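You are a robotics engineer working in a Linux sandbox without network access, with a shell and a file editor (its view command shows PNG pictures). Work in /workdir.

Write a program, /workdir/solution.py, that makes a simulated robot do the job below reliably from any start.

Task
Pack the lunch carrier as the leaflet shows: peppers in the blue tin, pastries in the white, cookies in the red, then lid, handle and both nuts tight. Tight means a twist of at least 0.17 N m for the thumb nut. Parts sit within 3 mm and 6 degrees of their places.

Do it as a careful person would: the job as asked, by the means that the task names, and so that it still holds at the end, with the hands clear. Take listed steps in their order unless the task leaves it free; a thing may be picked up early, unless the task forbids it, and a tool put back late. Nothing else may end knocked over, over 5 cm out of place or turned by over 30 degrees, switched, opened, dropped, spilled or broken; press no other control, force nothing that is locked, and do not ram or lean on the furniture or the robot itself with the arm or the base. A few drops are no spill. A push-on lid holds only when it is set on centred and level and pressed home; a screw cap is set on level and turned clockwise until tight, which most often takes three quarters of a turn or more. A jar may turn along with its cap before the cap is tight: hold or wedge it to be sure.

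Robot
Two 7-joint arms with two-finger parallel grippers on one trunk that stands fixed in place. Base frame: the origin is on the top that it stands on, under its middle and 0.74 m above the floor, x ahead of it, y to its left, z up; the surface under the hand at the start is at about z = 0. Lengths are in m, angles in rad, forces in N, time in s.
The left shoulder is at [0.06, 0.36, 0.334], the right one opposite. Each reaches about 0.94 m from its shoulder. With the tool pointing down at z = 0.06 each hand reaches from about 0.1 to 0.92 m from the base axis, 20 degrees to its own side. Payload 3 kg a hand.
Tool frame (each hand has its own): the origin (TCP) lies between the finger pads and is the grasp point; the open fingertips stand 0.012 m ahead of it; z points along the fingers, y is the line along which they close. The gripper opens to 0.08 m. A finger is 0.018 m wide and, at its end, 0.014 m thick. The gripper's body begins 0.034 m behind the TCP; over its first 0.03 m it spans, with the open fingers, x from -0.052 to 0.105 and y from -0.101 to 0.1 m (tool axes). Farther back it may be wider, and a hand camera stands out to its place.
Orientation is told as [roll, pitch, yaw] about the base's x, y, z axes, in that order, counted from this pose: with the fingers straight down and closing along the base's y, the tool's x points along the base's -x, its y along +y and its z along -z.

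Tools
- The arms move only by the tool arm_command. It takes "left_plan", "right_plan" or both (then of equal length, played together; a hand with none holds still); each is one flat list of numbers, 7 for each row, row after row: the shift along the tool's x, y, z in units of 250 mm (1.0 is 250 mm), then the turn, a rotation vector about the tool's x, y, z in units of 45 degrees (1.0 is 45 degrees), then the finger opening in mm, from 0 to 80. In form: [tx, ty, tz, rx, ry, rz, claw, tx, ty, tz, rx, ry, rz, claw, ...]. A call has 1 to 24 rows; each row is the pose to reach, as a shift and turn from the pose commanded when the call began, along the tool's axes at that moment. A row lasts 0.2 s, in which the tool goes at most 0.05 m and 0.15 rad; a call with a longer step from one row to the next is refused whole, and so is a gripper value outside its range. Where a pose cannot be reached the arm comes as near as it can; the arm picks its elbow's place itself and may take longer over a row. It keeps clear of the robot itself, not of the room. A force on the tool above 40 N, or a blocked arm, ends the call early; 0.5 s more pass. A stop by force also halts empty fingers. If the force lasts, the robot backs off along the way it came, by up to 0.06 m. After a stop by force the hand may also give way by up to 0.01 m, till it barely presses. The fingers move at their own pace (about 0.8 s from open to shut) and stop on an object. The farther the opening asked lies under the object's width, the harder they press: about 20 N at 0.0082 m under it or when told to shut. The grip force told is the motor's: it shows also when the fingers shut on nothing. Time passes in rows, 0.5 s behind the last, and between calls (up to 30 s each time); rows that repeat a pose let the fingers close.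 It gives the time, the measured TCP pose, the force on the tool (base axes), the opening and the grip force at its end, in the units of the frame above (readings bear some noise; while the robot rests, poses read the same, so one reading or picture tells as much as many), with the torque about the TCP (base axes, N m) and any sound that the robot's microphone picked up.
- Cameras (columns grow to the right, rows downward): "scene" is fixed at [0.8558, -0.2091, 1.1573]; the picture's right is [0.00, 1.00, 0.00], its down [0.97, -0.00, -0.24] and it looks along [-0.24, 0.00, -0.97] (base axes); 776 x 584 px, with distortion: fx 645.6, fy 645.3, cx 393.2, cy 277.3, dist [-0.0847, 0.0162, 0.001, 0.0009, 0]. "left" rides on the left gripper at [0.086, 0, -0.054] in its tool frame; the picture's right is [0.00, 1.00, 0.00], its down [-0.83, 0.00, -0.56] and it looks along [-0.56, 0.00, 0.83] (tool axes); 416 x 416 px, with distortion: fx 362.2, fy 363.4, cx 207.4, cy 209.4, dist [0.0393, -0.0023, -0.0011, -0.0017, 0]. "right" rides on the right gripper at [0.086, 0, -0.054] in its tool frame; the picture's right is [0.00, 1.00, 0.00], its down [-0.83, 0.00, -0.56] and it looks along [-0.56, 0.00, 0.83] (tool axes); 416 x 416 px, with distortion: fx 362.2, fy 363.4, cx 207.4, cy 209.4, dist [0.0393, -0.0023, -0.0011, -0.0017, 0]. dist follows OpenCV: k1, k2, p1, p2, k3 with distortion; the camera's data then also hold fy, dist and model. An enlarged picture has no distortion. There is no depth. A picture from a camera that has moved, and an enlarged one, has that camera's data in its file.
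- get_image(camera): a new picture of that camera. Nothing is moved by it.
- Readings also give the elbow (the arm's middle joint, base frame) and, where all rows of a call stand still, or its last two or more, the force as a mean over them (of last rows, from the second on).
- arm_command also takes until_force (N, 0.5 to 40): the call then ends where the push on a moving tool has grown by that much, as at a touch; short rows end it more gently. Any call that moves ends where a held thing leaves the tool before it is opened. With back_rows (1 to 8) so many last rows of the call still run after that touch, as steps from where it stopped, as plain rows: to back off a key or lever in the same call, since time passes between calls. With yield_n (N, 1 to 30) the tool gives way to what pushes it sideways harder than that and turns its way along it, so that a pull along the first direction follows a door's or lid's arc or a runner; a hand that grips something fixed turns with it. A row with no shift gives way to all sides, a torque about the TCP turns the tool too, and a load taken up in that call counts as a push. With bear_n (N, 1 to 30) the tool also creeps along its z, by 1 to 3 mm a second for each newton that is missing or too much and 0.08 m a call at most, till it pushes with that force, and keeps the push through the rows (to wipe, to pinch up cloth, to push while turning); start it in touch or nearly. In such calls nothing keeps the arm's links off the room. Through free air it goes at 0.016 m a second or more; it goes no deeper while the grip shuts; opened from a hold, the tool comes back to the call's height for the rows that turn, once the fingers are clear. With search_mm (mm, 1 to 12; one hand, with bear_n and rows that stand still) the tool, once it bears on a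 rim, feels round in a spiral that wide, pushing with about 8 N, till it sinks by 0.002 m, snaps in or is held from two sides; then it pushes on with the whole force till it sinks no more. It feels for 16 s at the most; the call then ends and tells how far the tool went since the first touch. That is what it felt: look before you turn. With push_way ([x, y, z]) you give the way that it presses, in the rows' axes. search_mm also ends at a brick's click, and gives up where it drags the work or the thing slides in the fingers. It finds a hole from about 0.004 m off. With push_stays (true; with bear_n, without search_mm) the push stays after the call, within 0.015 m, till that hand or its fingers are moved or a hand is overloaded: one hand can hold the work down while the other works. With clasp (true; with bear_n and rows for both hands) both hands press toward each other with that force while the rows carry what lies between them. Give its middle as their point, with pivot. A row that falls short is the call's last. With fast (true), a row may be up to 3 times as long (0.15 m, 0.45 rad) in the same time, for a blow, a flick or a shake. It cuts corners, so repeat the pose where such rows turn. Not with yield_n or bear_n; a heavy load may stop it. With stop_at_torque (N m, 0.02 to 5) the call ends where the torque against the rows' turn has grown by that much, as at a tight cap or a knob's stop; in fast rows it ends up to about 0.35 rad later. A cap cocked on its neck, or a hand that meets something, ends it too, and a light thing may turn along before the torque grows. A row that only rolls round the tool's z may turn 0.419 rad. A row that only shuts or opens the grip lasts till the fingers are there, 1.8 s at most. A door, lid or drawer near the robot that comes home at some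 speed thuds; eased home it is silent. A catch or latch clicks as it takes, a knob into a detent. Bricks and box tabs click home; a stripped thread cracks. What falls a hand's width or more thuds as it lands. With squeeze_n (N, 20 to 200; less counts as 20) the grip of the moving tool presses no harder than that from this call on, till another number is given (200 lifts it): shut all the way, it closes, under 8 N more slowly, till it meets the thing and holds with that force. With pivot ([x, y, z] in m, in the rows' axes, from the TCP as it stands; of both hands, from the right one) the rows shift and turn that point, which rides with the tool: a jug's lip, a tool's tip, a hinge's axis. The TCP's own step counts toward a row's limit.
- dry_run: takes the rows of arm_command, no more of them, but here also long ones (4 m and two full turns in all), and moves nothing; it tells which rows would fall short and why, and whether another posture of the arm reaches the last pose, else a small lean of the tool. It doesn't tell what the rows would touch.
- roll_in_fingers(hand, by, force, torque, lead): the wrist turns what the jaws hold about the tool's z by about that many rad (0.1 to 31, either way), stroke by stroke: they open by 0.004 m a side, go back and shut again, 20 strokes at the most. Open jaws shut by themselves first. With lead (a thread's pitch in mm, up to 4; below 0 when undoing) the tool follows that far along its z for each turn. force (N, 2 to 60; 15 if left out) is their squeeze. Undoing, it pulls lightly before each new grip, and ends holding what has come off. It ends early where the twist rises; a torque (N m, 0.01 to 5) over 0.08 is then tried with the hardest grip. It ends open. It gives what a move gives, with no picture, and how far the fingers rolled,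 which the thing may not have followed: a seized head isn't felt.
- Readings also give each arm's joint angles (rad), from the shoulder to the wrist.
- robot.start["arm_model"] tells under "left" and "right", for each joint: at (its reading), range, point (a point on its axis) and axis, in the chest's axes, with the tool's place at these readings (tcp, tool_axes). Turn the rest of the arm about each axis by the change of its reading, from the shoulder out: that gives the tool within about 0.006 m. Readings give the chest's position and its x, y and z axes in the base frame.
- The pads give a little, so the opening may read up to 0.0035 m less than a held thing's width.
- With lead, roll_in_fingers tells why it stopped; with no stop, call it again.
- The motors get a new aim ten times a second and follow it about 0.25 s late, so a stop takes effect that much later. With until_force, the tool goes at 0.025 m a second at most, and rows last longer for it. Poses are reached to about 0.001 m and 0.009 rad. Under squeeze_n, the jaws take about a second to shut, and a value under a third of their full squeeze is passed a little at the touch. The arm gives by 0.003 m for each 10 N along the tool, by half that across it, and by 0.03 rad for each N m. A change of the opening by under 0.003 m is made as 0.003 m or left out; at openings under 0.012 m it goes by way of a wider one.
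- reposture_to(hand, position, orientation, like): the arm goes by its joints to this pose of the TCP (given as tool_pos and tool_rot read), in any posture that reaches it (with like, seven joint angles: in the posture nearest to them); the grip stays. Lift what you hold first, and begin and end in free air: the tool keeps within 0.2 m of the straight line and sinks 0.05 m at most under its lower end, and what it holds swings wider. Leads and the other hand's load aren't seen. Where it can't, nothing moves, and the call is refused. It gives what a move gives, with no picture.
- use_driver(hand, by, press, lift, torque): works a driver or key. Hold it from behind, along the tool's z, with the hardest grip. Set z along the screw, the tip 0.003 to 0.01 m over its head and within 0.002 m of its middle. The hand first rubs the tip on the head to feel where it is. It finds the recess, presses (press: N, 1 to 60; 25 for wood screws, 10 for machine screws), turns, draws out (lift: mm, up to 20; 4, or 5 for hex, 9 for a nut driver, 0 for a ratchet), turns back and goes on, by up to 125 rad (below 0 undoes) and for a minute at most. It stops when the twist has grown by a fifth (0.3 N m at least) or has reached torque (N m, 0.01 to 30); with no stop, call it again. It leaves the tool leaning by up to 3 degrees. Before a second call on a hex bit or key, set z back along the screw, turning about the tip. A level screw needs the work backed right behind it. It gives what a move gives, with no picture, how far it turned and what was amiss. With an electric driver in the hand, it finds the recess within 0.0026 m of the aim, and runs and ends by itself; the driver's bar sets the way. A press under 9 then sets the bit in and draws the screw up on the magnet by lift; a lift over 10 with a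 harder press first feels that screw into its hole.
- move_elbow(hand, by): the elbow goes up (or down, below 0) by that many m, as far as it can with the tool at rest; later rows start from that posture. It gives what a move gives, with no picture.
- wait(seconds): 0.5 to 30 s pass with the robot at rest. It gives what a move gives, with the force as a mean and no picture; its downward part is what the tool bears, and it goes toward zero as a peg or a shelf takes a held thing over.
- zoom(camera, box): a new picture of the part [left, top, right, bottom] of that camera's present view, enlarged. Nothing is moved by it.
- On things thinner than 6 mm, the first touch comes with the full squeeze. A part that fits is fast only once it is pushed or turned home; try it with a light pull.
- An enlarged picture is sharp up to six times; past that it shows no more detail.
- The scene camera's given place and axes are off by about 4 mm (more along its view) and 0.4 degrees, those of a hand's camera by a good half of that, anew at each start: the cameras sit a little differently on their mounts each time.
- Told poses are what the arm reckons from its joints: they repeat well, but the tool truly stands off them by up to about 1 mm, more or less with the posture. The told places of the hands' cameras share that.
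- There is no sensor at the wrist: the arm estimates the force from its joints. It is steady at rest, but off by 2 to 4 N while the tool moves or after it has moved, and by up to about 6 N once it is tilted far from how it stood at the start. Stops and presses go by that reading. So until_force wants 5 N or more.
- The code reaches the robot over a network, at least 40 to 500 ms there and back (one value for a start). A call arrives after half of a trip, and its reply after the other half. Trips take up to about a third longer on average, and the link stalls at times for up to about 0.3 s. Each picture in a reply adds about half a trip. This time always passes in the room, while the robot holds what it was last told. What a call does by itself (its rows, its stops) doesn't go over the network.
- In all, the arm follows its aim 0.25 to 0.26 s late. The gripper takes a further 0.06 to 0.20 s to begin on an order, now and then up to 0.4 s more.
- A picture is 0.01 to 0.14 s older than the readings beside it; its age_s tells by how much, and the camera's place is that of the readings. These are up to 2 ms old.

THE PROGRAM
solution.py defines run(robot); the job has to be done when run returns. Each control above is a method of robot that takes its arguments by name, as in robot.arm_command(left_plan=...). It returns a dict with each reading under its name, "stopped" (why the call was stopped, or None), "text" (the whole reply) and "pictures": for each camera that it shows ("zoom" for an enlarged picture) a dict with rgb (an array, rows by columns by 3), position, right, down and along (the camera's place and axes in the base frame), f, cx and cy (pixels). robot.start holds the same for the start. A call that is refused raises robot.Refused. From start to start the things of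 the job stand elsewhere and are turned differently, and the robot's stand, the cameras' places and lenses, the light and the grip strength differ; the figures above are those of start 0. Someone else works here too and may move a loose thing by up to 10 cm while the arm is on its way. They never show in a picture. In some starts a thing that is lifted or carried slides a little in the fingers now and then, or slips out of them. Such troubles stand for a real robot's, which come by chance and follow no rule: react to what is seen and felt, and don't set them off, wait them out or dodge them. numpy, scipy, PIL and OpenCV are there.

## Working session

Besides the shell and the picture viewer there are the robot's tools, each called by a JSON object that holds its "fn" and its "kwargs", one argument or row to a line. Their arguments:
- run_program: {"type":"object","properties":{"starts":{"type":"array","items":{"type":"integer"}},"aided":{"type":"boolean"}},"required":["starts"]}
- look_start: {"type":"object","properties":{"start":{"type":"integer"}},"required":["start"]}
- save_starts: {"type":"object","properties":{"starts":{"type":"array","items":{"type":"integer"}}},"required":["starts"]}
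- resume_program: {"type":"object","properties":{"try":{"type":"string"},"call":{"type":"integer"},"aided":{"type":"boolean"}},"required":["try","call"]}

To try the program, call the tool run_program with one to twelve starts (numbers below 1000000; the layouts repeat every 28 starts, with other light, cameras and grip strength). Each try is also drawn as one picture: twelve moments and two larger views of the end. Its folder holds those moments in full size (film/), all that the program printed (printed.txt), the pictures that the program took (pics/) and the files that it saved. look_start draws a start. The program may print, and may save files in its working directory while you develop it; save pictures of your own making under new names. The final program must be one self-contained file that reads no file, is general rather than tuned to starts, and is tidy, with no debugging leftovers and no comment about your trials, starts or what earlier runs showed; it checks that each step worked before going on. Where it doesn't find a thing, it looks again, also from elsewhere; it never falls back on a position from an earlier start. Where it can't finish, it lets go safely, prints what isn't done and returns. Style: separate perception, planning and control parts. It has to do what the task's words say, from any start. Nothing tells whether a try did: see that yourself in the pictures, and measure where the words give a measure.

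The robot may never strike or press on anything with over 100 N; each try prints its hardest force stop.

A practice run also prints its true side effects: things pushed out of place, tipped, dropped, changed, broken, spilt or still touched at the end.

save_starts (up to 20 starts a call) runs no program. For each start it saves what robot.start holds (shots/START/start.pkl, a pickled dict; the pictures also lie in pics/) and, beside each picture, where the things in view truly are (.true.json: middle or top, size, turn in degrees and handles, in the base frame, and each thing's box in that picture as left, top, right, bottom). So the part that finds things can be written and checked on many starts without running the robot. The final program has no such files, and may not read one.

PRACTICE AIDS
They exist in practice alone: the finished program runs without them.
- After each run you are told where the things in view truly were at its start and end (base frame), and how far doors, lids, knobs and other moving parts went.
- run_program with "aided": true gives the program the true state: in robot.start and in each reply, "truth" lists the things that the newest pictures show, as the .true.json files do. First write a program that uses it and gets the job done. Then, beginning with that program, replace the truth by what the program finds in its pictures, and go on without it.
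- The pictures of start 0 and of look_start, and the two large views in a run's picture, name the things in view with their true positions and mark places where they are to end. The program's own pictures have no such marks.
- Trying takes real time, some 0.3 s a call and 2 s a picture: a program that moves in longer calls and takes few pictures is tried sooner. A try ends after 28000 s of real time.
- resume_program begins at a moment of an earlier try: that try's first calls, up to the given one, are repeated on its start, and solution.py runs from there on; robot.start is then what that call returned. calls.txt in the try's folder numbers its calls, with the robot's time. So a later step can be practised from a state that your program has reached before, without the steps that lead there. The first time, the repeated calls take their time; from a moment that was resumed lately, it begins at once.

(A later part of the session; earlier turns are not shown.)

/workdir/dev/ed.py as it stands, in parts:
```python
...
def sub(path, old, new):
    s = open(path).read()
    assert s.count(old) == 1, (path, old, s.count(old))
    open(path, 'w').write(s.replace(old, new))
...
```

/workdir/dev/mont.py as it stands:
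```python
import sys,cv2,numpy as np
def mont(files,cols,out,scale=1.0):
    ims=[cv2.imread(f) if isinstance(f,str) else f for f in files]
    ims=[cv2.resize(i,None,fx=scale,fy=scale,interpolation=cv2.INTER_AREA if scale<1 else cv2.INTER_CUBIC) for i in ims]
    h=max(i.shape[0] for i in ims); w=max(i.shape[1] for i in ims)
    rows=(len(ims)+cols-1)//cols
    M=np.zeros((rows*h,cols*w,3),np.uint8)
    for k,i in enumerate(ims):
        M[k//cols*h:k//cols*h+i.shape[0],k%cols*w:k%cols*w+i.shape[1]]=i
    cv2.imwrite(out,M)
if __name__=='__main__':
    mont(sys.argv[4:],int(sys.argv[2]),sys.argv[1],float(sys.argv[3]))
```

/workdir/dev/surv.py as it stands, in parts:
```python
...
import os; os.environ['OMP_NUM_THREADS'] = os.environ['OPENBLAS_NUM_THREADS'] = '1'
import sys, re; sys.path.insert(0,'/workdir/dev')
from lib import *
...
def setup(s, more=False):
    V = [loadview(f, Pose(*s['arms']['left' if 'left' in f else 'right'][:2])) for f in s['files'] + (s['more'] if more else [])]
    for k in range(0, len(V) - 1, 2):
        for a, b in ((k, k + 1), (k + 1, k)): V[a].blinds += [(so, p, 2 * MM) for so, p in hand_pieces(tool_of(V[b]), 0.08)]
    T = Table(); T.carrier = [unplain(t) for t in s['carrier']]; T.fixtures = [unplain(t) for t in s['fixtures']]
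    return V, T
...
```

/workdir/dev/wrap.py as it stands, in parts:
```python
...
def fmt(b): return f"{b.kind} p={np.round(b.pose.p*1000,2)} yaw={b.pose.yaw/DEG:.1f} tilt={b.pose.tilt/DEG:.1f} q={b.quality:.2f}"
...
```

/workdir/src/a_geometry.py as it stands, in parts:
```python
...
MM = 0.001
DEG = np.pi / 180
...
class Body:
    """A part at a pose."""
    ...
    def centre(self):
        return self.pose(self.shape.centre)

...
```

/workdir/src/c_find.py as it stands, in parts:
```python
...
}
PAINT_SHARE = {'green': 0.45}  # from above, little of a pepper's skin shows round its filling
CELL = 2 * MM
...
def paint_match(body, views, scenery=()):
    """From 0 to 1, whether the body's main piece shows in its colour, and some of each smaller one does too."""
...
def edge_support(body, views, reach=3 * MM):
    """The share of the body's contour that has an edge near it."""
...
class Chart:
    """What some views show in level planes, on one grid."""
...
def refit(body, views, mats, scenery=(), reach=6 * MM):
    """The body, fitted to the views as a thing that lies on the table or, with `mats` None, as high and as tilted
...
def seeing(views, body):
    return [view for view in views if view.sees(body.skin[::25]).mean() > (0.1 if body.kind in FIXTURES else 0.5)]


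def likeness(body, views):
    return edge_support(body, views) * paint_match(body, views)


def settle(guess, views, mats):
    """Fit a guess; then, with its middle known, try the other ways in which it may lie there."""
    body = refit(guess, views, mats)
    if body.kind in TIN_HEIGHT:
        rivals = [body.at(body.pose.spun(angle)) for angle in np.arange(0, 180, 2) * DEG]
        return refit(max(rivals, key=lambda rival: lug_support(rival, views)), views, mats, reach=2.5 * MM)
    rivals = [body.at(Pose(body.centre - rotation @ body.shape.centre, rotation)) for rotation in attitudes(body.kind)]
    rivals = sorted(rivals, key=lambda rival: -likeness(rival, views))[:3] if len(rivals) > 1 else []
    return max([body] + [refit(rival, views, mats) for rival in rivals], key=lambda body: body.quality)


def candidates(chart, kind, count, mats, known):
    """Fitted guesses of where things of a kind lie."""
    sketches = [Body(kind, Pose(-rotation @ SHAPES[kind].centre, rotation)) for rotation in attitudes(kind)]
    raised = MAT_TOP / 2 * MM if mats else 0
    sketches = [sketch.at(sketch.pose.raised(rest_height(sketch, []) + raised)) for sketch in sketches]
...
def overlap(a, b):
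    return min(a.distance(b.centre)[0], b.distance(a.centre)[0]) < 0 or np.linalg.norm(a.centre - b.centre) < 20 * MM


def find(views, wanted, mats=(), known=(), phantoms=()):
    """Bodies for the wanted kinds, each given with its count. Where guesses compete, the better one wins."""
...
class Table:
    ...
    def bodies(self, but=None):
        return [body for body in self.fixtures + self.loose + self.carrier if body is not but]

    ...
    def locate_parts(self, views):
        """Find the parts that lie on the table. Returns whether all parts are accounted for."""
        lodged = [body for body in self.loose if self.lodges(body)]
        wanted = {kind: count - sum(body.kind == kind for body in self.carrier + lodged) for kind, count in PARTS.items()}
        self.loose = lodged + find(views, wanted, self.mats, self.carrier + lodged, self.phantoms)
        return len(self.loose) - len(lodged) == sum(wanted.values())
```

View /tmp/a.jpg

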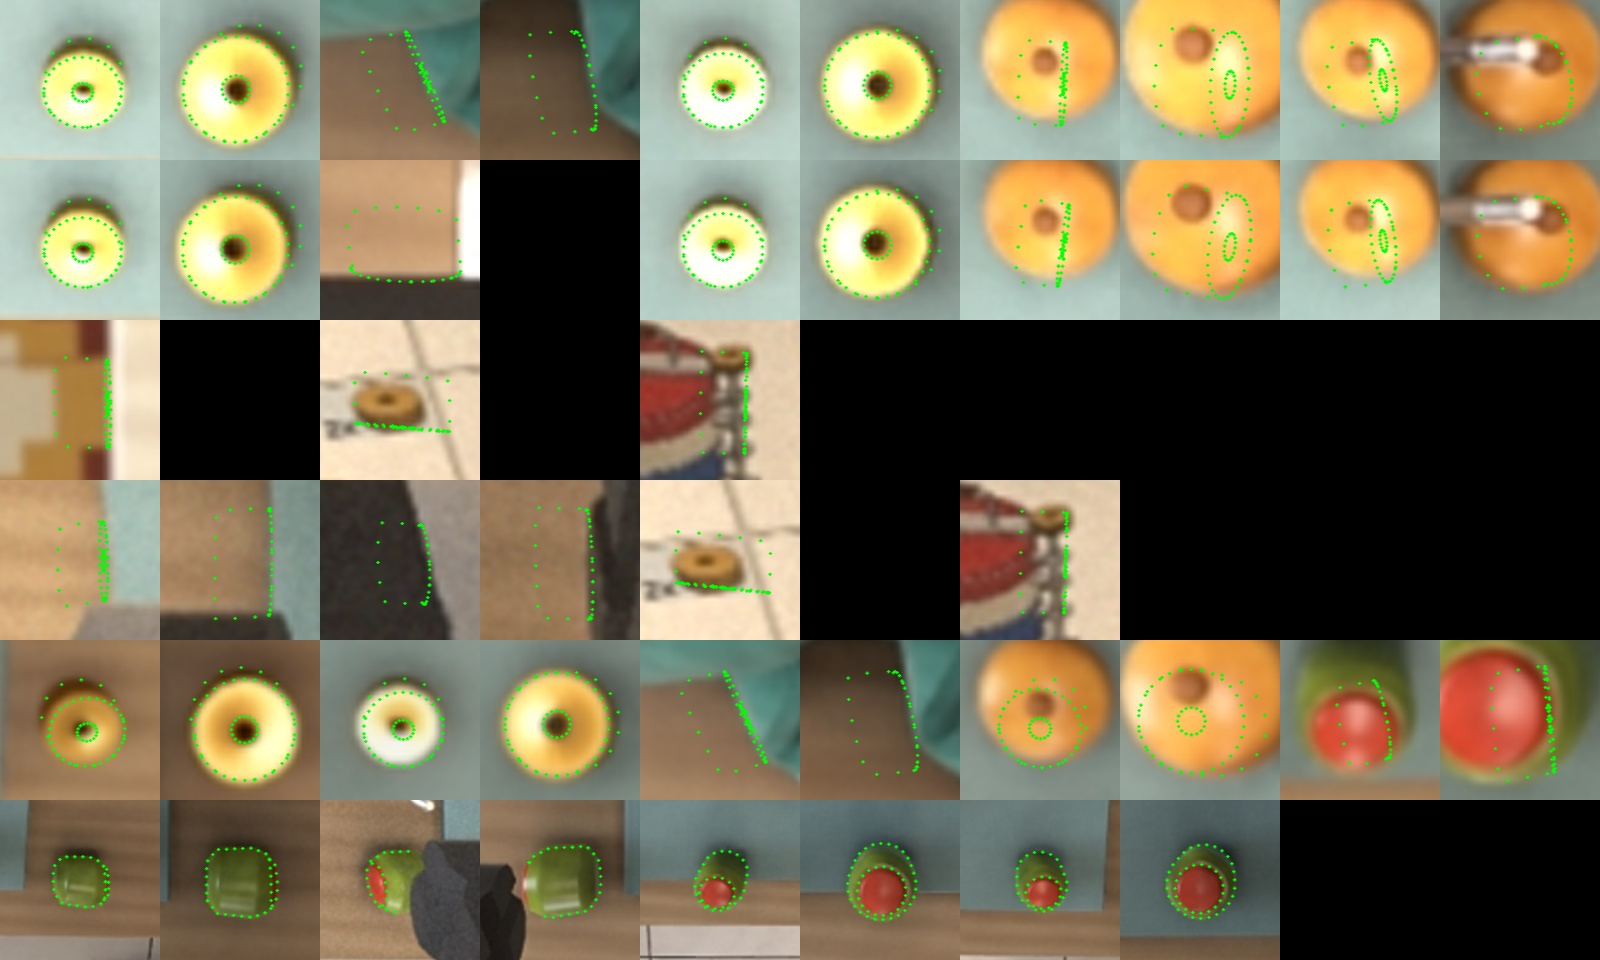

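```bash
cd /workdir && cat > /tmp/n1.py <<'EOF'
import sys; sys.path.insert(0,'/workdir/dev')
from surv import *
import lib
def one(s):
    V, T = setup(s); chart = Chart(V); out=[]
    n = 2 - sum(b.kind=='nut' for b in T.carrier)
    if not n: return ''
    C = sorted(candidates(chart, 'nut', n, T.mats, T.carrier), key=lambda b: -b.quality)
    for b in C[:4]:
        W = seeing(V, b)
        if not W: continue
        bare = Body(b.kind, b.pose, shape=replace(b.shape, edges=[]))
        pm = paint_match(b, W)
        out.append(f"({b.centre[0]:.2f},{b.centre[1]:.2f} t{b.pose.tilt/DEG:.0f} n{len(W)} e{b.quality/max(pm,1e-3):.2f} p{pm:.2f} o{edge_support(bare, W, MM):.2f})")
    return s['name'] + ' ' + ' '.join(out)
from multiprocessing import Pool
with Pool(2) as p:
    for r in p.imap(one, [s for s in S if re.search(sys.argv[1], s['name'])]): print(r, flush=True)
EOF
timeout 550 python3 /tmp/n1.py '@2[2-5]$|@3[2-5]$|025_start11|027_start13|025_start13@197|028_start2@306'
```

```text
022_start0@32 (0.58,0.14 t0 n3 e0.83 p1.00 o0.85) (0.61,0.27 t34 n2 e0.72 p1.00 o0.80) (0.48,0.27 t88 n2 e0.58 p1.00 o0.39) (0.51,0.15 t101 n3 e0.44 p1.00 o0.55)
022_start10@22 (0.64,0.39 t95 n1 e0.80 p1.00 o0.83) (0.41,0.38 t0 n2 e0.68 p1.00 o0.72) (0.50,0.39 t90 n2 e0.62 p1.00 o0.42) (0.49,0.15 t99 n3 e0.43 p1.00 o0.54)
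022_start13@23 (0.43,0.25 t0 n3 e0.80 p0.97 o0.79) (0.59,0.27 t100 n2 e0.71 p1.00 o0.77) (0.46,0.28 t95 n2 e0.59 p1.00 o0.44) (0.46,-0.01 t95 n3 e0.49 p1.00 o0.38)
022_start22@23 (0.51,0.23 t0 n3 e0.83 p1.00 o0.77) (0.64,0.16 t104 n3 e0.82 p1.00 o0.85) (0.35,0.13 t99 n3 e0.75 p0.78 o0.50) (0.51,0.04 t0 n3 e0.40 p1.00 o0.54)
024_start11@24 (0.63,0.13 t0 n3 e0.68 p0.97 o0.75) (0.63,0.31 t90 n2 e0.61 p0.99 o0.46) (0.56,0.15 t0 n3 e0.66 p0.78 o0.77) (0.48,0.05 t95 n3 e0.44 p1.00 o0.49)
024_start12@24 (0.48,0.28 t0 n2 e0.86 p1.00 o0.86) (0.58,0.18 t0 n3 e0.83 p1.00 o0.70) (0.50,0.05 t0 n3 e0.40 p1.00 o0.50) (0.57,0.04 t0 n3 e0.39 p1.00 o0.51)
024_start14@24 (0.65,0.12 t0 n3 e0.82 p1.00 o0.62) (0.49,0.21 t0 n3 e0.94 p0.75 o0.75) (0.46,-0.01 t102 n3 e0.59 p1.00 o0.49) (0.46,0.27 t90 n3 e0.41 p1.00 o0.36)
024_start15@25 (0.40,0.23 t0 n3 e0.85 p1.00 o0.82) (0.39,0.17 t0 n3 e0.84 p1.00 o0.72) (0.26,-0.67 t110 n2 e0.58 p0.90 o0.38) (0.54,0.19 t95 n3 e0.39 p1.00 o0.43)
024_start16@24 (0.57,0.29 t0 n2 e0.87 p1.00 o0.79) (0.48,0.11 t0 n3 e0.91 p0.75 o0.80) (0.48,-0.01 t94 n3 e0.44 p1.00 o0.42) (0.25,0.21 t89 n1 e0.72 p0.62 o0.65)
024_start2@34 (0.47,0.12 t0 n3 e0.86 p1.00 o0.82) (0.52,0.27 t29 n2 e0.74 p1.00 o0.72) (0.49,-0.02 t0 n3 e0.40 p1.00 o0.52) (0.49,0.06 t0 n3 e0.38 p1.00 o0.49)
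024_start3@25 (0.42,0.21 t0 n3 e0.84 p1.00 o0.83) (0.63,0.15 t105 n3 e0.81 p1.00 o0.86) (0.53,0.21 t94 n3 e0.39 p1.00 o0.40) (0.49,0.06 t0 n3 e0.38 p1.00 o0.50)
024_start4@25 (0.50,0.21 t0 n3 e0.84 p1.00 o0.89) (0.62,0.27 t22 n3 e0.71 p1.00 o0.72) (0.26,-0.67 t110 n2 e0.65 p0.97 o0.46) (0.50,0.05 t0 n3 e0.43 p1.00 o0.53)
024_start5@24 (0.51,0.29 t0 n2 e0.84 p1.00 o0.86) (0.64,0.22 t101 n2 e0.80 p1.00 o0.86) (0.48,-0.01 t105 n3 e0.58 p1.00 o0.46) (0.34,-0.78 t109 n1 e0.57 p0.86 o0.44)
024_start6@25 (0.63,0.29 t0 n2 e0.80 p1.00 o0.70) (0.54,0.15 t0 n3 e0.90 p0.77 o0.74) (0.26,-0.67 t110 n2 e0.61 p0.94 o0.38) (0.49,0.05 t0 n3 e0.39 p1.00 o0.49)
024_start7@24 (0.63,0.27 t24 n2 e0.74 p1.00 o0.76) (0.45,0.13 t0 n3 e0.88 p0.84 o0.76) (0.48,-0.04 t0 n3 e0.43 p1.00 o0.57) (0.62,0.13 t88 n3 e0.42 p1.00 o0.44)
024_start9@24 (0.39,0.24 t0 n3 e0.83 p0.98 o0.82) (0.42,0.17 t0 n3 e0.87 p0.90 o0.79) (0.64,0.21 t90 n2 e0.54 p1.00 o0.51) (0.49,-0.02 t0 n3 e0.42 p1.00 o0.52)
025_start11@24 (0.63,0.13 t0 n3 e0.71 p0.95 o0.66) (0.63,0.31 t93 n2 e0.60 p0.98 o0.44) (0.53,0.27 t87 n2 e0.55 p1.00 o0.33) (0.56,0.15 t0 n3 e0.73 p0.71 o0.75)
025_start11@254 (0.63,0.13 t0 n3 e0.67 p0.94 o0.68) (0.26,-0.67 t110 n2 e0.61 p0.94 o0.37) (0.56,0.15 t0 n3 e0.64 p0.74 o0.75) (0.48,0.05 t95 n3 e0.46 p1.00 o0.49)
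025_start11@382 (0.63,0.13 t0 n3 e0.68 p0.94 o0.63) (0.65,0.40 t85 n1 e0.58 p1.00 o0.46) (0.56,0.15 t0 n3 e0.75 p0.60 o0.68) (0.48,0.05 t94 n3 e0.45 p1.00 o0.49)
025_start11@449 (0.55,0.28 t103 n2 e0.65 p1.00 o0.55) (0.63,0.13 t0 n3 e0.78 p0.84 o0.64) (0.53,0.27 t87 n2 e0.58 p1.00 o0.37) (0.56,0.15 t0 n3 e0.81 p0.56 o0.71)
025_start13@24 (0.43,0.25 t0 n3 e0.77 p1.00 o0.80) (0.59,0.27 t19 n3 e0.74 p1.00 o0.69) (0.46,0.28 t95 n2 e0.60 p1.00 o0.45) (0.48,0.06 t97 n3 e0.44 p1.00 o0.50)
025_start13@197 (0.43,0.25 t112 n3 e0.75 p1.00 o0.76) (0.59,0.27 t16 n2 e0.71 p1.00 o0.69) (0.46,0.28 t95 n2 e0.57 p1.00 o0.40) (0.49,0.27 t101 n2 e0.49 p1.00 o0.46)
025_start14@24 (0.65,0.12 t0 n3 e0.82 p1.00 o0.65) (0.49,0.21 t0 n3 e0.87 p0.80 o0.77) (0.49,0.06 t0 n3 e0.40 p1.00 o0.49) (0.46,0.27 t94 n3 e0.40 p1.00 o0.39)
025_start22@25 (0.51,0.23 t0 n3 e0.83 p1.00 o0.79) (0.64,0.16 t104 n3 e0.81 p1.00 o0.87) (0.35,0.13 t99 n3 e0.57 p0.99 o0.48) (0.51,0.04 t88 n3 e0.40 p1.00 o0.47)
027_start13@24 (0.43,0.25 t0 n3 e0.77 p1.00 o0.81) (0.59,0.27 t20 n3 e0.74 p1.00 o0.68) (0.46,0.28 t95 n2 e0.58 p1.00 o0.43) (0.48,0.06 t96 n3 e0.44 p1.00 o0.51)
027_start13@384 (0.44,-0.78 t113 n1 e0.84 p1.00 o0.67) (0.25,0.06 t97 n1 e0.55 p0.69 o0.40) (0.27,0.15 t91 n1 e0.75 p0.23 o0.69)
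027_start13@399 (0.63,-0.07 t105 n2 e0.59 p1.00 o0.39) (0.68,0.32 t85 n2 e0.50 p0.72 o0.30) (0.25,0.06 t97 n1 e0.52 p0.69 o0.39) (0.27,0.15 t91 n1 e0.74 p0.23 o0.68)
027_start13@416 (0.25,0.06 t96 n1 e0.56 p0.69 o0.41) (0.68,0.32 t85 n2 e0.57 p0.66 o0.31) (0.27,0.15 t91 n1 e0.74 p0.23 o0.65) (0.28,0.28 t93 n2 e0.40 p0.16 o0.44)
027_start17@25 (0.53,0.21 t0 n3 e0.86 p1.00 o0.84) (0.62,0.29 t0 n2 e0.82 p1.00 o0.74) (0.46,0.06 t91 n3 e0.42 p1.00 o0.50) (0.49,-0.04 t0 n3 e0.40 p1.00 o0.56)
027_start22@25 (0.51,0.23 t0 n3 e0.83 p1.00 o0.81) (0.64,0.16 t104 n3 e0.81 p1.00 o0.87) (0.27,-0.67 t110 n2 e0.58 p0.91 o0.37) (0.35,0.13 t99 n3 e0.55 p0.96 o0.49)
027_start27@24 (0.39,0.19 t0 n3 e0.84 p1.00 o0.73) (0.63,0.08 t103 n2 e0.80 p1.00 o0.84) (0.41,0.28 t99 n2 e0.55 p1.00 o0.41) (0.49,0.05 t96 n3 e0.47 p1.00 o0.53)
028_start16@24 (0.57,0.29 t0 n2 e0.87 p1.00 o0.73) (0.48,0.11 t0 n3 e0.97 p0.70 o0.68) (0.51,0.19 t93 n3 e0.59 p1.00 o0.46) (0.48,-0.02 t0 n3 e0.41 p1.00 o0.49)
028_start18@25 (0.53,0.22 t0 n3 e0.85 p1.00 o0.87) (0.41,0.17 t0 n3 e0.84 p1.00 o0.82) (0.68,0.20 t94 n2 e0.51 p0.85 o0.38) (0.45,0.03 t0 n3 e0.40 p1.00 o0.49)
028_start2@35 (0.47,0.12 t0 n3 e0.86 p1.00 o0.83) (0.52,0.27 t30 n2 e0.74 p1.00 o0.70) (0.42,0.19 t97 n3 e0.59 p1.00 o0.41) (0.49,0.06 t93 n3 e0.41 p1.00 o0.49)
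028_start2@306 (0.47,0.12 t0 n3 e0.86 p1.00 o0.82) (0.52,0.27 t26 n2 e0.75 p1.00 o0.74) (0.49,-0.02 t90 n3 e0.55 p1.00 o0.50) (0.64,0.40 t88 n1 e0.52 p1.00 o0.41)
028_start6@25 (0.63,0.29 t0 n2 e0.80 p1.00 o0.74) (0.54,0.15 t0 n3 e0.83 p0.73 o0.73) (0.26,-0.67 t111 n2 e0.63 p0.91 o0.37) (0.49,0.05 t0 n3 e0.39 p1.00 o0.49)
```

```bash
cd /workdir && cat dev/ed.py && python3 - <<'EOF'
import sys; sys.path.insert(0,'dev')
from ed import *
sub(C, """PAINT_SHARE = {'green': 0.45}  # from above, little of a pepper's skin shows round its filling""",
 """PAINT_SHARE = {'green': 0.45, 'brass': 0.4}  # a pepper's filling and a nut's glare hide much of their colour""")
sub(C, '''    rivals = sorted(rivals, key=lambda rival: -likeness(rival, views))[:3] if len(rivals) > 1 else []
    return max([body] + [refit(rival, views, mats) for rival in rivals], key=lambda body: body.quality)
''', '''    rivals = sorted(rivals, key=lambda rival: -likeness(rival, views))[:3] if len(rivals) > 1 else []
    fitted = [body] + [refit(rival, views, mats) for rival in rivals]
    if body.kind == 'nut':  # seen from its side, all the rings of a nut would match any one straight edge
        for nut in fitted:
            bare = Body(nut.kind, nut.pose, shape=replace(nut.shape, edges=[]))
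            nut.quality *= min(1, edge_support(bare, views, MM) / 0.7) ** 2
    return max(fitted, key=lambda body: body.quality)
''')
sub(C, '''        self.loose = lodged + find(views, wanted, self.mats, self.carrier + lodged, self.phantoms)''',
 '''        known = self.carrier + lodged + [body for body in self.fixtures if body.kind == 'leaflet']
        self.loose = lodged + find(views, wanted, self.mats, known, self.phantoms)''')
EOF
(timeout 1500 python3 dev/surv.py > /tmp/surv3.txt 2>&1 &) ; grep -h 'twist ->' runs/028_start6/log.txt runs/028_start16/log.txt
```

```text
A, B, C, D, E, F = [f'/workdir/src/{n}.py' for n in ('a_geometry', 'b_fit', 'c_find', 'd_plan', 'e_control', 'f_job')]
def sub(path, old, new):
    s = open(path).read()
    assert s.count(old) == 1, (path, old, s.count(old))
    open(path, 'w').write(s.replace(old, new))
def between(path, first, last, new):
    s = open(path).read()
    assert s.count(first) == 1, (path, first, s.count(first))
    a = s.index(first); b = s.index(last, a) if last else len(s)
    open(path, 'w').write(s[:a] + new + s[b:])
[ 489  891.9] twist -> 0.14 cpu 0.1
[ 500  907.2] twist -> 0.26 cpu 0.1
[ 515  933.1] twist -> 0.19 cpu 0.0
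[ 598 1050.2] twist -> 0.27 cpu 0.1
[ 613 1073.5] twist -> 0.20 cpu 0.0
```

```bash
sleep 570; wc -l /tmp/surv3.txt
```

```text
60 /tmp/surv3.txt
```

```bash
sleep 60; cut -c1-200 /tmp/surv3.txt; cat /workdir/dev/mocks.sh; ls /workdir/v | head -50
```

```text
022_start0@32 True cpu 24 nut 0.61,0.27 t34 q0.72
022_start0@140 True cpu 21 nut 0.61,0.27 t35 q0.79
022_start10@22 True cpu 24 nut 0.64,0.38 t95 q0.80
022_start13@23 True cpu 21 nut 0.59,0.27 t100 q0.71
022_start13@203 True cpu 11 nut 0.60,0.27 t12 q0.71
022_start13@226 True cpu 11 nut 0.60,0.28 t7 q0.71
022_start13@249 True cpu 13 nut 0.60,0.28 t8 q0.72
022_start22@23 True cpu 20 nut 0.64,0.16 t104 q0.82
022_start22@248 True cpu 11 nut 0.64,0.16 t99 q0.69
022_start22@305 True cpu 13 nut 0.64,0.16 t99 q0.70
022_start22@362 True cpu 10 nut 0.64,0.16 t99 q0.69
024_start11@24 True cpu 23 nut 0.63,0.13 t107 q0.75; nut 0.56,0.15 t114 q0.72
024_start12@24 False cpu 21 pepper MISSING at [ 0.669 -0.049  0.029] tilt 0
024_start14@24 True cpu 27 
024_start15@25 True cpu 21 
024_start16@24 True cpu 22 pepper err 2.6 yaw 0.0 tilt 88/86 q0.46
024_start2@34 False cpu 30 pepper MISSING at [ 0.656 -0.1    0.019] tilt 86; nut 0.52,0.27 t29 q0.74
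024_start3@25 True cpu 27 nut 0.63,0.15 t105 q0.81
024_start4@25 True cpu 30 pepper err 2.6 yaw 0.0 tilt 86/86 q0.43; nut 0.62,0.27 t22 q0.71
024_start5@24 True cpu 27 pepper err 1.5 yaw 0.0 tilt 79/86 q0.41; nut 0.63,0.22 t101 q0.81
024_start6@25 True cpu 21 
024_start7@24 True cpu 24 nut 0.62,0.27 t24 q0.74
024_start9@24 True cpu 25 
025_start11@24 True cpu 27 nut 0.63,0.13 t106 q0.75; nut 0.56,0.15 t114 q0.70
025_start11@254 True cpu 23 nut 0.63,0.13 t107 q0.76
025_start11@382 True cpu 16 nut 0.63,0.13 t107 q0.75; nut 0.56,0.15 t113 q0.68
025_start11@449 True cpu 11 nut 0.63,0.13 t107 q0.76; nut 0.56,0.15 t112 q0.69
025_start13@24 True cpu 30 nut 0.59,0.27 t19 q0.74
025_start13@197 True cpu 16 nut 0.59,0.27 t16 q0.71
025_start13@224 True cpu 17 nut 0.59,0.27 t101 q0.72
025_start13@247 True cpu 17 nut 0.59,0.27 t19 q0.72
025_start13@402 True cpu 12 nut 0.60,0.28 t7 q0.72
025_start13@418 True cpu 12 nut 0.44,-0.79 t113 q0.76
025_start13@433 True cpu 11 nut 0.59,0.27 t101 q0.70
025_start14@24 True cpu 31 
025_start22@25 True cpu 28 nut 0.64,0.16 t104 q0.81
025_start22@251 False cpu 13 cookie MISSING at [-14.108  19.595 -60.729] tilt 0; nut 0.64,0.17 t94 q0.65
025_start22@279 False cpu 13 cookie MISSING at [-14.108  19.595 -60.729] tilt 0; nut 0.64,0.17 t95 q0.63
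025_start22@326 False cpu 13 cookie MISSING at [-14.108  19.595 -60.729] tilt 0; nut 0.64,0.17 t96 q0.65
025_start22@348 False cpu 13 cookie MISSING at [-14.108  19.595 -60.729] tilt 0; nut 0.64,0.17 t96 q0.66
025_start22@370 False cpu 13 cookie MISSING at [-14.108  19.595 -60.729] tilt 0; nut 0.64,0.17 t95 q0.65
027_start13@24 True cpu 31 nut 0.59,0.27 t20 q0.64
027_start13@384 True cpu 2 nut 0.44,-0.79 t113 q0.76
027_start13@399 False cpu 3 
027_start13@416 False cpu 3 
027_start17@25 True cpu 31 
027_start17@380 True cpu 2 
027_start22@25 True cpu 29 nut 0.64,0.16 t104 q0.81
027_start22@518 True cpu 0 
027_start22@552 True cpu 0 
027_start22@599 True cpu 0 
027_start27@24 True cpu 28 nut 0.63,0.08 t103 q0.80
027_start27@519 True cpu 0 
028_start16@24 True cpu 29 pepper err 2.5 yaw 0.0 tilt 88/86 q0.46
028_start16@47 True cpu 28 pepper err 2.2 yaw 0.0 tilt 89/86 q0.46
028_start16@249 True cpu 14 
028_start16@274 True cpu 17 
028_start16@375 True cpu 12 
028_start18@25 True cpu 26 pepper err 0.9 yaw 0.0 tilt 80/86 q0.45
028_start2@35 True cpu 26 pepper err 0.5 yaw 0.0 tilt 81/86 q0.44; nut 0.52,0.27 t30 q0.74
028_start2@152 True cpu 20 nut 0.52,0.27 t29 q0.73
028_start2@174 True cpu 23 nut 0.52,0.27 t30 q0.73
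028_start2@188 True cpu 23 nut 0.52,0.27 t30 q0.75
028_start2@306 False cpu 19 nut 0.52,0.27 t26 q0.75
028_start2@319 False cpu 19 nut 0.52,0.27 t28 q0.75
028_start2@333 False cpu 20 nut 0.52,0.27 t26 q0.73
#!/bin/bash
# mocks.sh stop starts...
export OMP_NUM_THREADS=1 OPENBLAS_NUM_THREADS=1
stop=$1; shift
printf '%s\n' "$@" | xargs -P 2 -I{} sh -c "timeout 250 python3 /workdir/dev/mock.py {} $stop > /tmp/m{}.txt 2>&1"
for s in "$@"; do echo "-- $s: $(grep -c '] rearrange' /tmp/mock/$s/log.txt) rearr, $(grep -c ' dry ' /tmp/mock/$s/log.txt) dry"; grep -v "is packed" /tmp/m$s.txt | head -12 | cut -c1-200; done
a.png
a.txt
b.png
b.txt
cell3.png
cell5.png
cell7.png
det0.pkl
det1.pkl
det10.pkl
det11.pkl
det12.pkl
det13.pkl
det14.pkl
det15.pkl
det16.pkl
det17.pkl
det18.pkl
det2.pkl
det20.pkl
det22.pkl
det25.pkl
det26.pkl
det27.pkl
det3.pkl
det4.pkl
det5.pkl
det6.pkl
det7.pkl
det8.pkl
det9.pkl
leaf.png
leaf2.png
leafrect.png
leafrect0.png
leafrect1.png
leafrect2.png
leafrect3.png
m.png
m0.png
m1.png
m2.png
m3.png
mock0.txt
mock1.txt
mock10.txt
mock22.txt
mock25.txt
mock8.txt
surveys.pkl
```

```bash
cd /workdir && cat > /tmp/n2.py <<'EOF'
import sys; sys.path.insert(0,'/workdir/dev')
from surv import *
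s = [x for x in S if x['name']==sys.argv[1]][0]
V, T = setup(s); ok = T.locate_parts(V)
for b in T.loose: print(fmt(b), (b.centre*1000).round())
print([t for t in s['truth'] if t[0]=='pepper'])
chart = Chart(V)
for b in candidates(chart, 'pepper', 4, T.mats, T.carrier): print('cand', fmt(b), (b.centre*1000).round())
EOF
timeout 300 python3 /tmp/n2.py 024_start2@34; tail -3 /tmp/surv3.txt
```

```text
pastry p=[554.39  75.05   8.  ] yaw=0.00 tilt=0.0 q=0.91 [554.  75.  19.]
pastry p=[541.59 -19.37   8.  ] yaw=-0.00 tilt=0.0 q=0.90 [542. -19.  19.]
cookie p=[411.57 180.95   8.  ] yaw=-0.00 tilt=0.0 q=0.89 [412. 181.  19.]
cookie p=[400.84 260.07   8.  ] yaw=0.00 tilt=0.0 q=0.89 [401. 260.  19.]
lid p=[ 390.41 -615.21    8.  ] yaw=0.00 tilt=0.0 q=0.89 [ 390. -615.   20.]
cookie p=[477.46 -19.06   8.  ] yaw=0.00 tilt=0.0 q=0.88 [477. -19.  19.]
cookie p=[477.33  58.54   8.  ] yaw=0.00 tilt=0.0 q=0.86 [477.  59.  19.]
nut p=[470.51 116.84   8.  ] yaw=0.00 tilt=0.0 q=0.86 [471. 117.  14.]
pepper p=[653.73 287.1   16.75] yaw=90.51 tilt=83.4 q=0.75 [654. 308.  19.]
handle p=[407.08  60.77   8.  ] yaw=89.82 tilt=0.0 q=0.75 [407.  61.  22.]
nut p=[516.43 269.41   7.04] yaw=-7.86 tilt=28.9 q=0.74 [517. 272.  12.]
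red tin p=[ 342.62 -440.32    5.35] yaw=42.41 tilt=6.9 q=0.72 [ 340. -440.   31.]
pepper p=[656.1   25.21   8.  ] yaw=-0.00 tilt=0.0 q=0.72 [656.  25.  29.]
blue tin p=[ 576.48 -421.46    7.99] yaw=156.30 tilt=0.0 q=0.69 [ 576. -421.   54.]
pepper p=[630.41 209.86   8.  ] yaw=0.00 tilt=0.0 q=0.67 [630. 210.  29.]
white tin p=[ 658.4  -617.77    8.  ] yaw=87.59 tilt=0.0 q=0.67 [ 658. -618.   42.]
[('pepper', array([ 0.656, -0.1  ,  0.019]), -179.0, 86), ('pepper', array([0.657, 0.025, 0.029]), -33.0, 0), ('pepper', array([0.631, 0.21 , 0.029]), 49.0, 0), ('pepper', array([0.653, 0.309, 0.019]), -11.0, 86)]
cand pepper p=[654.6  -78.3   17.78] yaw=-85.15 tilt=85.1 q=0.73 [656. -99.  20.]
cand pepper p=[630.46 209.84   8.  ] yaw=0.00 tilt=0.0 q=0.67 [630. 210.  29.]
cand pepper p=[653.73 287.1   16.75] yaw=90.52 tilt=83.4 q=0.75 [654. 308.  19.]
cand pepper p=[656.1   25.21   8.  ] yaw=-0.00 tilt=0.0 q=0.72 [656.  25.  29.]
028_start2@333 False cpu 20 nut 0.52,0.27 t26 q0.73
028_start2@348 False cpu 20 nut 0.52,0.27 t29 q0.74
028_start6@25 True cpu 26 
```

```bash
cd /workdir && cat >> /tmp/n2.py <<'EOF'
C = candidates(chart, 'pepper', 4, T.mats, T.carrier)
for b in T.bodies(): print(fmt(b), overlap(C[0], b))
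for b in candidates(chart, 'pepper', 4, T.mats, T.carrier + [T.fixtures[-1]]): print('cand', fmt(b), (b.centre*1000).round())
EOF
timeout 300 python3 /tmp/n2.py 024_start2@34 | tail -28
```

```text
cand pepper p=[654.6  -78.3   17.78] yaw=-85.15 tilt=85.1 q=0.73 [656. -99.  20.]
cand pepper p=[630.46 209.84   8.  ] yaw=0.00 tilt=0.0 q=0.67 [630. 210.  29.]
cand pepper p=[653.73 287.1   16.75] yaw=90.52 tilt=83.4 q=0.75 [654. 308.  19.]
cand pepper p=[656.1   25.21   8.  ] yaw=-0.00 tilt=0.0 q=0.72 [656.  25.  29.]
food mat p=[519.87 104.19  -0.01] yaw=-0.01 tilt=0.0 q=0.00 False
leaflet p=[311.44  54.15   0.  ] yaw=-9.37 tilt=0.0 q=0.00 False
tin mat p=[ 524.24 -474.91   -0.  ] yaw=0.16 tilt=0.0 q=0.00 False
pastry p=[554.39  75.05   8.  ] yaw=0.00 tilt=0.0 q=0.91 False
pastry p=[541.59 -19.37   8.  ] yaw=-0.00 tilt=0.0 q=0.90 False
cookie p=[411.57 180.95   8.  ] yaw=-0.00 tilt=0.0 q=0.89 False
cookie p=[400.84 260.07   8.  ] yaw=0.00 tilt=0.0 q=0.89 False
lid p=[ 390.41 -615.21    8.  ] yaw=0.00 tilt=0.0 q=0.89 False
cookie p=[477.46 -19.06   8.  ] yaw=0.00 tilt=0.0 q=0.88 False
cookie p=[477.33  58.54   8.  ] yaw=0.00 tilt=0.0 q=0.86 False
nut p=[470.51 116.84   8.  ] yaw=0.00 tilt=0.0 q=0.86 False
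pepper p=[653.73 287.1   16.75] yaw=90.51 tilt=83.4 q=0.75 False
handle p=[407.08  60.77   8.  ] yaw=89.82 tilt=0.0 q=0.75 False
nut p=[516.43 269.41   7.04] yaw=-7.86 tilt=28.9 q=0.74 False
red tin p=[ 342.62 -440.32    5.35] yaw=42.41 tilt=6.9 q=0.72 False
pepper p=[656.1   25.21   8.  ] yaw=-0.00 tilt=0.0 q=0.72 False
blue tin p=[ 576.48 -421.46    7.99] yaw=156.30 tilt=0.0 q=0.69 False
pepper p=[630.41 209.86   8.  ] yaw=0.00 tilt=0.0 q=0.67 False
white tin p=[ 658.4  -617.77    8.  ] yaw=87.59 tilt=0.0 q=0.67 False
frame p=[ 505.7  -168.85   -0.  ] yaw=26.67 tilt=0.0 q=0.00 False
cand pepper p=[654.6  -78.3   17.78] yaw=-85.15 tilt=85.1 q=0.73 [656. -99.  20.]
cand pepper p=[630.46 209.84   8.  ] yaw=0.00 tilt=0.0 q=0.67 [630. 210.  29.]
cand pepper p=[653.73 287.1   16.75] yaw=90.52 tilt=83.4 q=0.75 [654. 308.  19.]
cand pepper p=[656.1   25.21   8.  ] yaw=-0.00 tilt=0.0 q=0.72 [656.  25.  29.]
```

```bash
cd /workdir && cat > /tmp/n3.py <<'EOF'
import sys; sys.path.insert(0,'/workdir/dev')
from surv import *
s = [x for x in S if x['name']==sys.argv[1]][0]
V, T = setup(s); ok = T.locate_parts(V)
for b in T.loose: print(fmt(b), (b.centre*1000).round())
for b in T.carrier: print('  carrier', fmt(b))
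print(s['truth'])
EOF
timeout 300 python3 /tmp/n3.py 028_start2@306
```

```text
pastry p=[554.87  75.38   8.  ] yaw=0.00 tilt=0.0 q=0.91 [555.  75.  19.]
cookie p=[412.12 181.14   8.  ] yaw=0.00 tilt=0.0 q=0.90 [412. 181.  19.]
cookie p=[401.34 260.27   8.  ] yaw=-0.00 tilt=0.0 q=0.89 [401. 260.  19.]
lid p=[ 390.17 -614.8     8.  ] yaw=0.00 tilt=0.0 q=0.89 [ 390. -615.   20.]
cookie p=[477.77  58.85   8.  ] yaw=0.00 tilt=0.0 q=0.87 [478.  59.  19.]
cookie p=[477.55 -18.68   8.  ] yaw=0.00 tilt=0.0 q=0.87 [478. -19.  19.]
nut p=[470.95 117.08   8.  ] yaw=0.00 tilt=0.0 q=0.86 [471. 117.  14.]
nut p=[517.1  270.04   6.89] yaw=-7.03 tilt=26.0 q=0.75 [517. 273.  12.]
handle p=[407.66  61.04   8.  ] yaw=89.85 tilt=0.0 q=0.75 [408.  61.  22.]
red tin p=[ 342.36 -440.16    5.37] yaw=42.48 tilt=7.3 q=0.72 [ 339. -440.   31.]
  carrier frame p=[ 505.75 -168.74   -0.  ] yaw=27.57 tilt=0.0 q=0.00
  carrier blue tin p=[ 505.75 -168.74    4.3 ] yaw=27.57 tilt=0.0 q=0.00
  carrier pepper p=[ 514.98 -138.25   10.3 ] yaw=-107.35 tilt=0.0 q=0.00
  carrier pepper p=[ 496.67 -198.57   10.3 ] yaw=72.60 tilt=0.0 q=0.00
  carrier pepper p=[ 475.15 -159.9    10.3 ] yaw=-17.11 tilt=0.0 q=0.00
  carrier pepper p=[ 535.09 -178.41   10.3 ] yaw=162.51 tilt=0.0 q=0.00
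  carrier white tin p=[ 505.75 -168.74   54.2 ] yaw=27.57 tilt=0.0 q=0.00
[('frame', array([ 0.506, -0.17 ,  0.082]), -152.0, 0), ('blue tin', array([ 0.506, -0.17 ,  0.032]), 28.0, 0), ('white tin', array([ 0.506, -0.169,  0.076]), 176.0, 0), ('red tin', array([ 0.341, -0.441,  0.023]), 43.0, 6), ('pepper', array([ 0.537, -0.179,  0.031]), 166.0, 0), ('pepper', array([ 0.515, -0.139,  0.031]), -139.0, 0), ('pepper', array([ 0.497, -0.2  ,  0.031]), 17.0, 0), ('pepper', array([ 0.474, -0.161,  0.031]), -20.0, 0), ('pastry', array([ 0.533, -0.16 ,  0.072]), 151.0, 5), ('pastry', array([0.555, 0.075, 0.019]), 90.0, 0), ('cookie', array([ 0.478, -0.02 ,  0.019]), 90.0, 0), ('cookie', array([0.478, 0.058, 0.019]), 90.0, 0), ('cookie', array([0.412, 0.18 , 0.019]), 144.0, 0), ('cookie', array([0.401, 0.259, 0.019]), -30.0, 0), ('lid', array([ 0.39 , -0.616,  0.021]), 82.0, 0), ('handle', array([0.408, 0.06 , 0.03 ]), 90.0, 0)]
```

```bash
cd /workdir && python3 - <<'EOF'
import sys; sys.path.insert(0,'dev')
from ed import *
sub(C, '''            nut.quality *= min(1, edge_support(bare, views, MM) / 0.7) ** 2
''', '''            nut.quality *= min(1, edge_support(bare, views, MM) / 0.7) ** 2 * (0.75 if nut.fallen else 1)
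''')
EOF
cat dev/survcache.py; grep -h -A0 'inspect' runs/02[578]_start*/log.txt | cut -c1-150 | head -80; ls runs/028_start2/pics | head -8
```

```text
"""Collect all surveys of aided runs with their truth -> v/surveys.pkl"""
import sys, re; sys.path.insert(0,'/workdir/dev')
from lib import *
NAMES = {'carrier frame': 'frame', 'blue food tin': 'blue tin', 'white food tin': 'white tin', 'red food tin': 'red tin', 'stuffed pepper': 'pepper', 'coiled pastry': 'pastry', 'syrup cookie': 'cookie', 'carrier lid': 'lid', 'carrier handle': 'handle', 'thumb nut': 'nut'}
out = []
for D in sorted(glob.glob('/workdir/runs/0[2-9][0-9]_*')):
    if not os.path.exists(D + '/state01.txt') or not os.path.getsize(D + '/truth.txt'): continue
    L = open(D + '/log.txt').read().split('\n')
    TR = [(int(l.split()[0]), eval(l.split(' ', 2)[2])) for l in open(D + '/truth.txt')]
    pics = [f for f in sorted(glob.glob(D + '/pics/*.png'), key=lambda f: int(os.path.basename(f).split('_')[0])) if 'scene' not in f and '000_' not in f]
    pos = [np.array(json.load(open(f[:-4]+'.json'))['position']) for f in pics]
    want = [(eye_pose(np.array([*t[0][0][:2], 0]), t[0][0][2], 0, t[0][0][3]*DEG) @ CAMERA).p for t in TOURS]
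    firsts, seconds = ([k for k, f in enumerate(pics) if 'left' in f and np.linalg.norm(pos[k] - w) < 0.01] for w in want)
    step, n = 1, -1
    for i, l in enumerate(L):
        m = re.search(r'===== (\d+)', l)
        if m: step = int(m.group(1))
        if re.search(r'\] survey$', l): n += 1; begin = int(l[1:5])
        if 'survey ->' in l and n < len(firsts):
            end = int(l[1:5]); st = eval(open(f'{D}/state{step:02d}.txt').read().replace('np.float64', ''))
            fs = pics[firsts[n]:firsts[n]+6]
            nxt = [k for k in seconds if firsts[n] < k < (firsts[n+1] if n + 1 < len(firsts) else 1e9)]
            T = {}
            for c, ts in TR:
                if begin < c <= end:
                    for t in ts:
                        if t[0] in NAMES and not any(k[0] == t[0] and np.linalg.norm(np.subtract(k[1], t[1])) < 0.01 for k in T): T[(t[0], tuple(t[1]))] = (NAMES[t[0]], np.array(t[1]), t[2], t[3])
            out.append(dict(name=f'{os.path.basename(D)}@{end}', files=fs, more=pics[nxt[0]:nxt[0]+6] if nxt else [], arms=st['arms'], truth=list(T.values()), carrier=st['table']['carrier'], fixtures=st['table']['fixtures']))
pickle.dump(out, open('/workdir/v/surveys.pkl', 'wb'))
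print(len(out), [(s['name'], len(s['more'])) for s in out])
[  80  173.5] inspect pepper
--
[  87  192.8] inspect -> pepper p=[416.83 265.12  16.51] yaw=90.2 tilt=83.7 q=0.72 cpu 0.9
--
[  92  209.7] inspect pepper
--
[  98  224.3] inspect -> pepper p=[424.21 266.53  16.43] yaw=115.2 tilt=82.8 q=0.72 cpu 0.9
--
[ 103  241.8] inspect pepper
--
[ 109  257.2] inspect -> pepper p=[421.69 265.54  17.17] yaw=106.1 tilt=85.4 q=0.72 cpu 0.9
--
[ 109  257.2] inspect pepper
--
[ 114  269.5] inspect -> pepper p=[626.34 283.91  17.25] yaw=95.1 tilt=85.5 q=0.73 cpu 0.8
--
[ 146  333.5] inspect pepper
--
[ 153  353.5] inspect -> pepper p=[423.84 266.64  16.14] yaw=113.4 tilt=82.4 q=0.72 cpu 1.0
--
[ 158  370.1] inspect pepper
--
[ 164  385.3] inspect -> pepper p=[421.66 265.4   17.08] yaw=107.4 tilt=84.9 q=0.72 cpu 0.9
--
[ 169  402.6] inspect pepper
--
[ 174  416.8] inspect -> pepper p=[420.29 265.36  16.63] yaw=104.0 tilt=83.0 q=0.72 cpu 0.8
--
[ 179  435.0] inspect pepper
--
[ 185  451.7] inspect -> pepper p=[421.35 265.47  17.26] yaw=106.5 tilt=85.4 q=0.72 cpu 0.8
--
[ 190  467.6] inspect pepper
--
[ 196  482.8] inspect -> pepper p=[422.15 265.87  16.68] yaw=108.3 tilt=83.8 q=0.72 cpu 0.9
--
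[ 201  499.6] inspect pepper
--
[ 207  514.8] inspect -> pepper p=[421.   265.64  16.23] yaw=104.8 tilt=81.6 q=0.72 cpu 0.9
--
[ 212  531.9] inspect pepper
--
[ 217  546.4] inspect -> pepper p=[425.77 267.18  16.16] yaw=119.3 tilt=82.4 q=0.72 cpu 0.9
--
[ 222  559.7] inspect pepper
--
[ 226  567.0] inspect -> pepper p=[417.04 283.71  -0.  ] yaw=-0.0 tilt=0.0 q=0.72 cpu 0.8
--
[ 332  778.6] inspect red tin
--
[ 340  795.2] inspect -> red tin p=[ 321.71 -306.13    1.24] yaw=82.8 tilt=0.3 q=0.73 cpu 1.2
--
[ 382  851.4] inspect red tin
--
[ 388  876.9] inspect -> red tin p=[ 321.85 -305.92    1.23] yaw=82.4 tilt=0.3 q=0.73 cpu 1.3
--
[ 486 1051.6] inspect cookie
--
[ 490 1061.9] inspect -> cookie p=[559.46 273.35   4.12] yaw=0.6 tilt=17.9 q=0.83 cpu 0.5
--
[ 576 1200.8] inspect nut
--
[ 580 1212.0] inspect -> nut p=[634.96 131.3    8.  ] yaw=-0.0 tilt=0.0 q=0.62 cpu 0.6
--
[ 172  331.4] inspect red tin
--
[ 187  350.2] MISHAP in inspect a hand did not get to its goal
--
[ 197  364.4] inspect red tin
--
[ 207  395.8] inspect -> red tin p=[ 319.38 -392.75    5.01] yaw=155.0 tilt=5.2 q=0.68 cpu 1.2
--
[ 224  423.6] inspect red tin
--
[ 230  443.9] inspect -> red tin p=[ 319.19 -392.56    4.83] yaw=155.0 tilt=5.0 q=0.68 cpu 1.2
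--
[ 247  472.5] inspect red tin
--
[ 255  498.3] inspect -> red tin p=[ 319.3  -392.71    4.99] yaw=155.1 tilt=5.2 q=0.68 cpu 1.1
--
000_left.json
000_left.png
000_right.json
000_right.png
000_scene.json
000_scene.png
002_left.json
002_left.png
```

```bash
cd /workdir && ls runs/028_start2/pics | grep png | head -30 | tr '\n' ' '; echo; cut -c1-12 runs/028_start2/truth.txt | head -30 | tr '\n' ' '; echo; grep -n 'inspect' runs/028_start2/log.txt | cut -c1-120 | head; ls runs/028_start2/pics | grep png | tail -3; tail -1 runs/028_start2/truth.txt | cut -c1-20
```

```text
000_left.png 000_right.png 000_scene.png 002_left.png 003_right.png 006_left.png 007_right.png 009_left.png 010_right.png 014_zoom.png 016_zoom.png 022_zoom.png 026_zoom.png 029_zoom.png 031_zoom.png 034_left.png 035_right.png 039_left.png 040_right.png 042_left.png 043_right.png 048_right.png 050_right.png 053_right.png 058_right.png 062_right.png 065_zoom.png 067_zoom.png 070_right.png 075_zoom.png 
2 left [('ca 3 right [('c 5 left [('ca 6 right [('c 8 left [('ca 9 right [('c 12 left [('c 14 left [('c 18 left [('c 21 right [(' 23 right [(' 25 right [(' 27 left [('c 28 right [(' 31 left [('c 32 right [(' 34 left [('c 35 right [(' 39 right [(' 41 right [(' 43 right [(' 47 right [(' 51 right [(' 53 left [('c 55 left [('c 57 right [(' 61 left [('c 63 left [('c 68 left [('c 72 left [('c 
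51:[  39  110.6] inspect blue tin
54:[  43  115.9] inspect -> blue tin p=[ 534.92 -379.22    8.  ] yaw=155.0 tilt=0.0 q=0.70 cpu 1.3
136:[  99  210.8] inspect pepper
139:[ 103  218.8] inspect -> pepper p=[651.44 287.44  17.3 ] yaw=86.8 tilt=86.0 q=0.76 cpu 1.1
290:[ 188  425.8] inspect pepper
296:[ 195  452.3] inspect -> pepper p=[655.66 -78.77  16.61] yaw=-86.5 tilt=84.9 q=0.75 cpu 0.9
318:[ 208  480.9] inspect pepper
323:[ 214  492.1] inspect -> pepper p=[642.42  12.65  24.79] yaw=-56.7 tilt=85.0 q=0.68 cpu 1.0
390_right.png
393_right.png
395_right.png
353 right [('carrier
```

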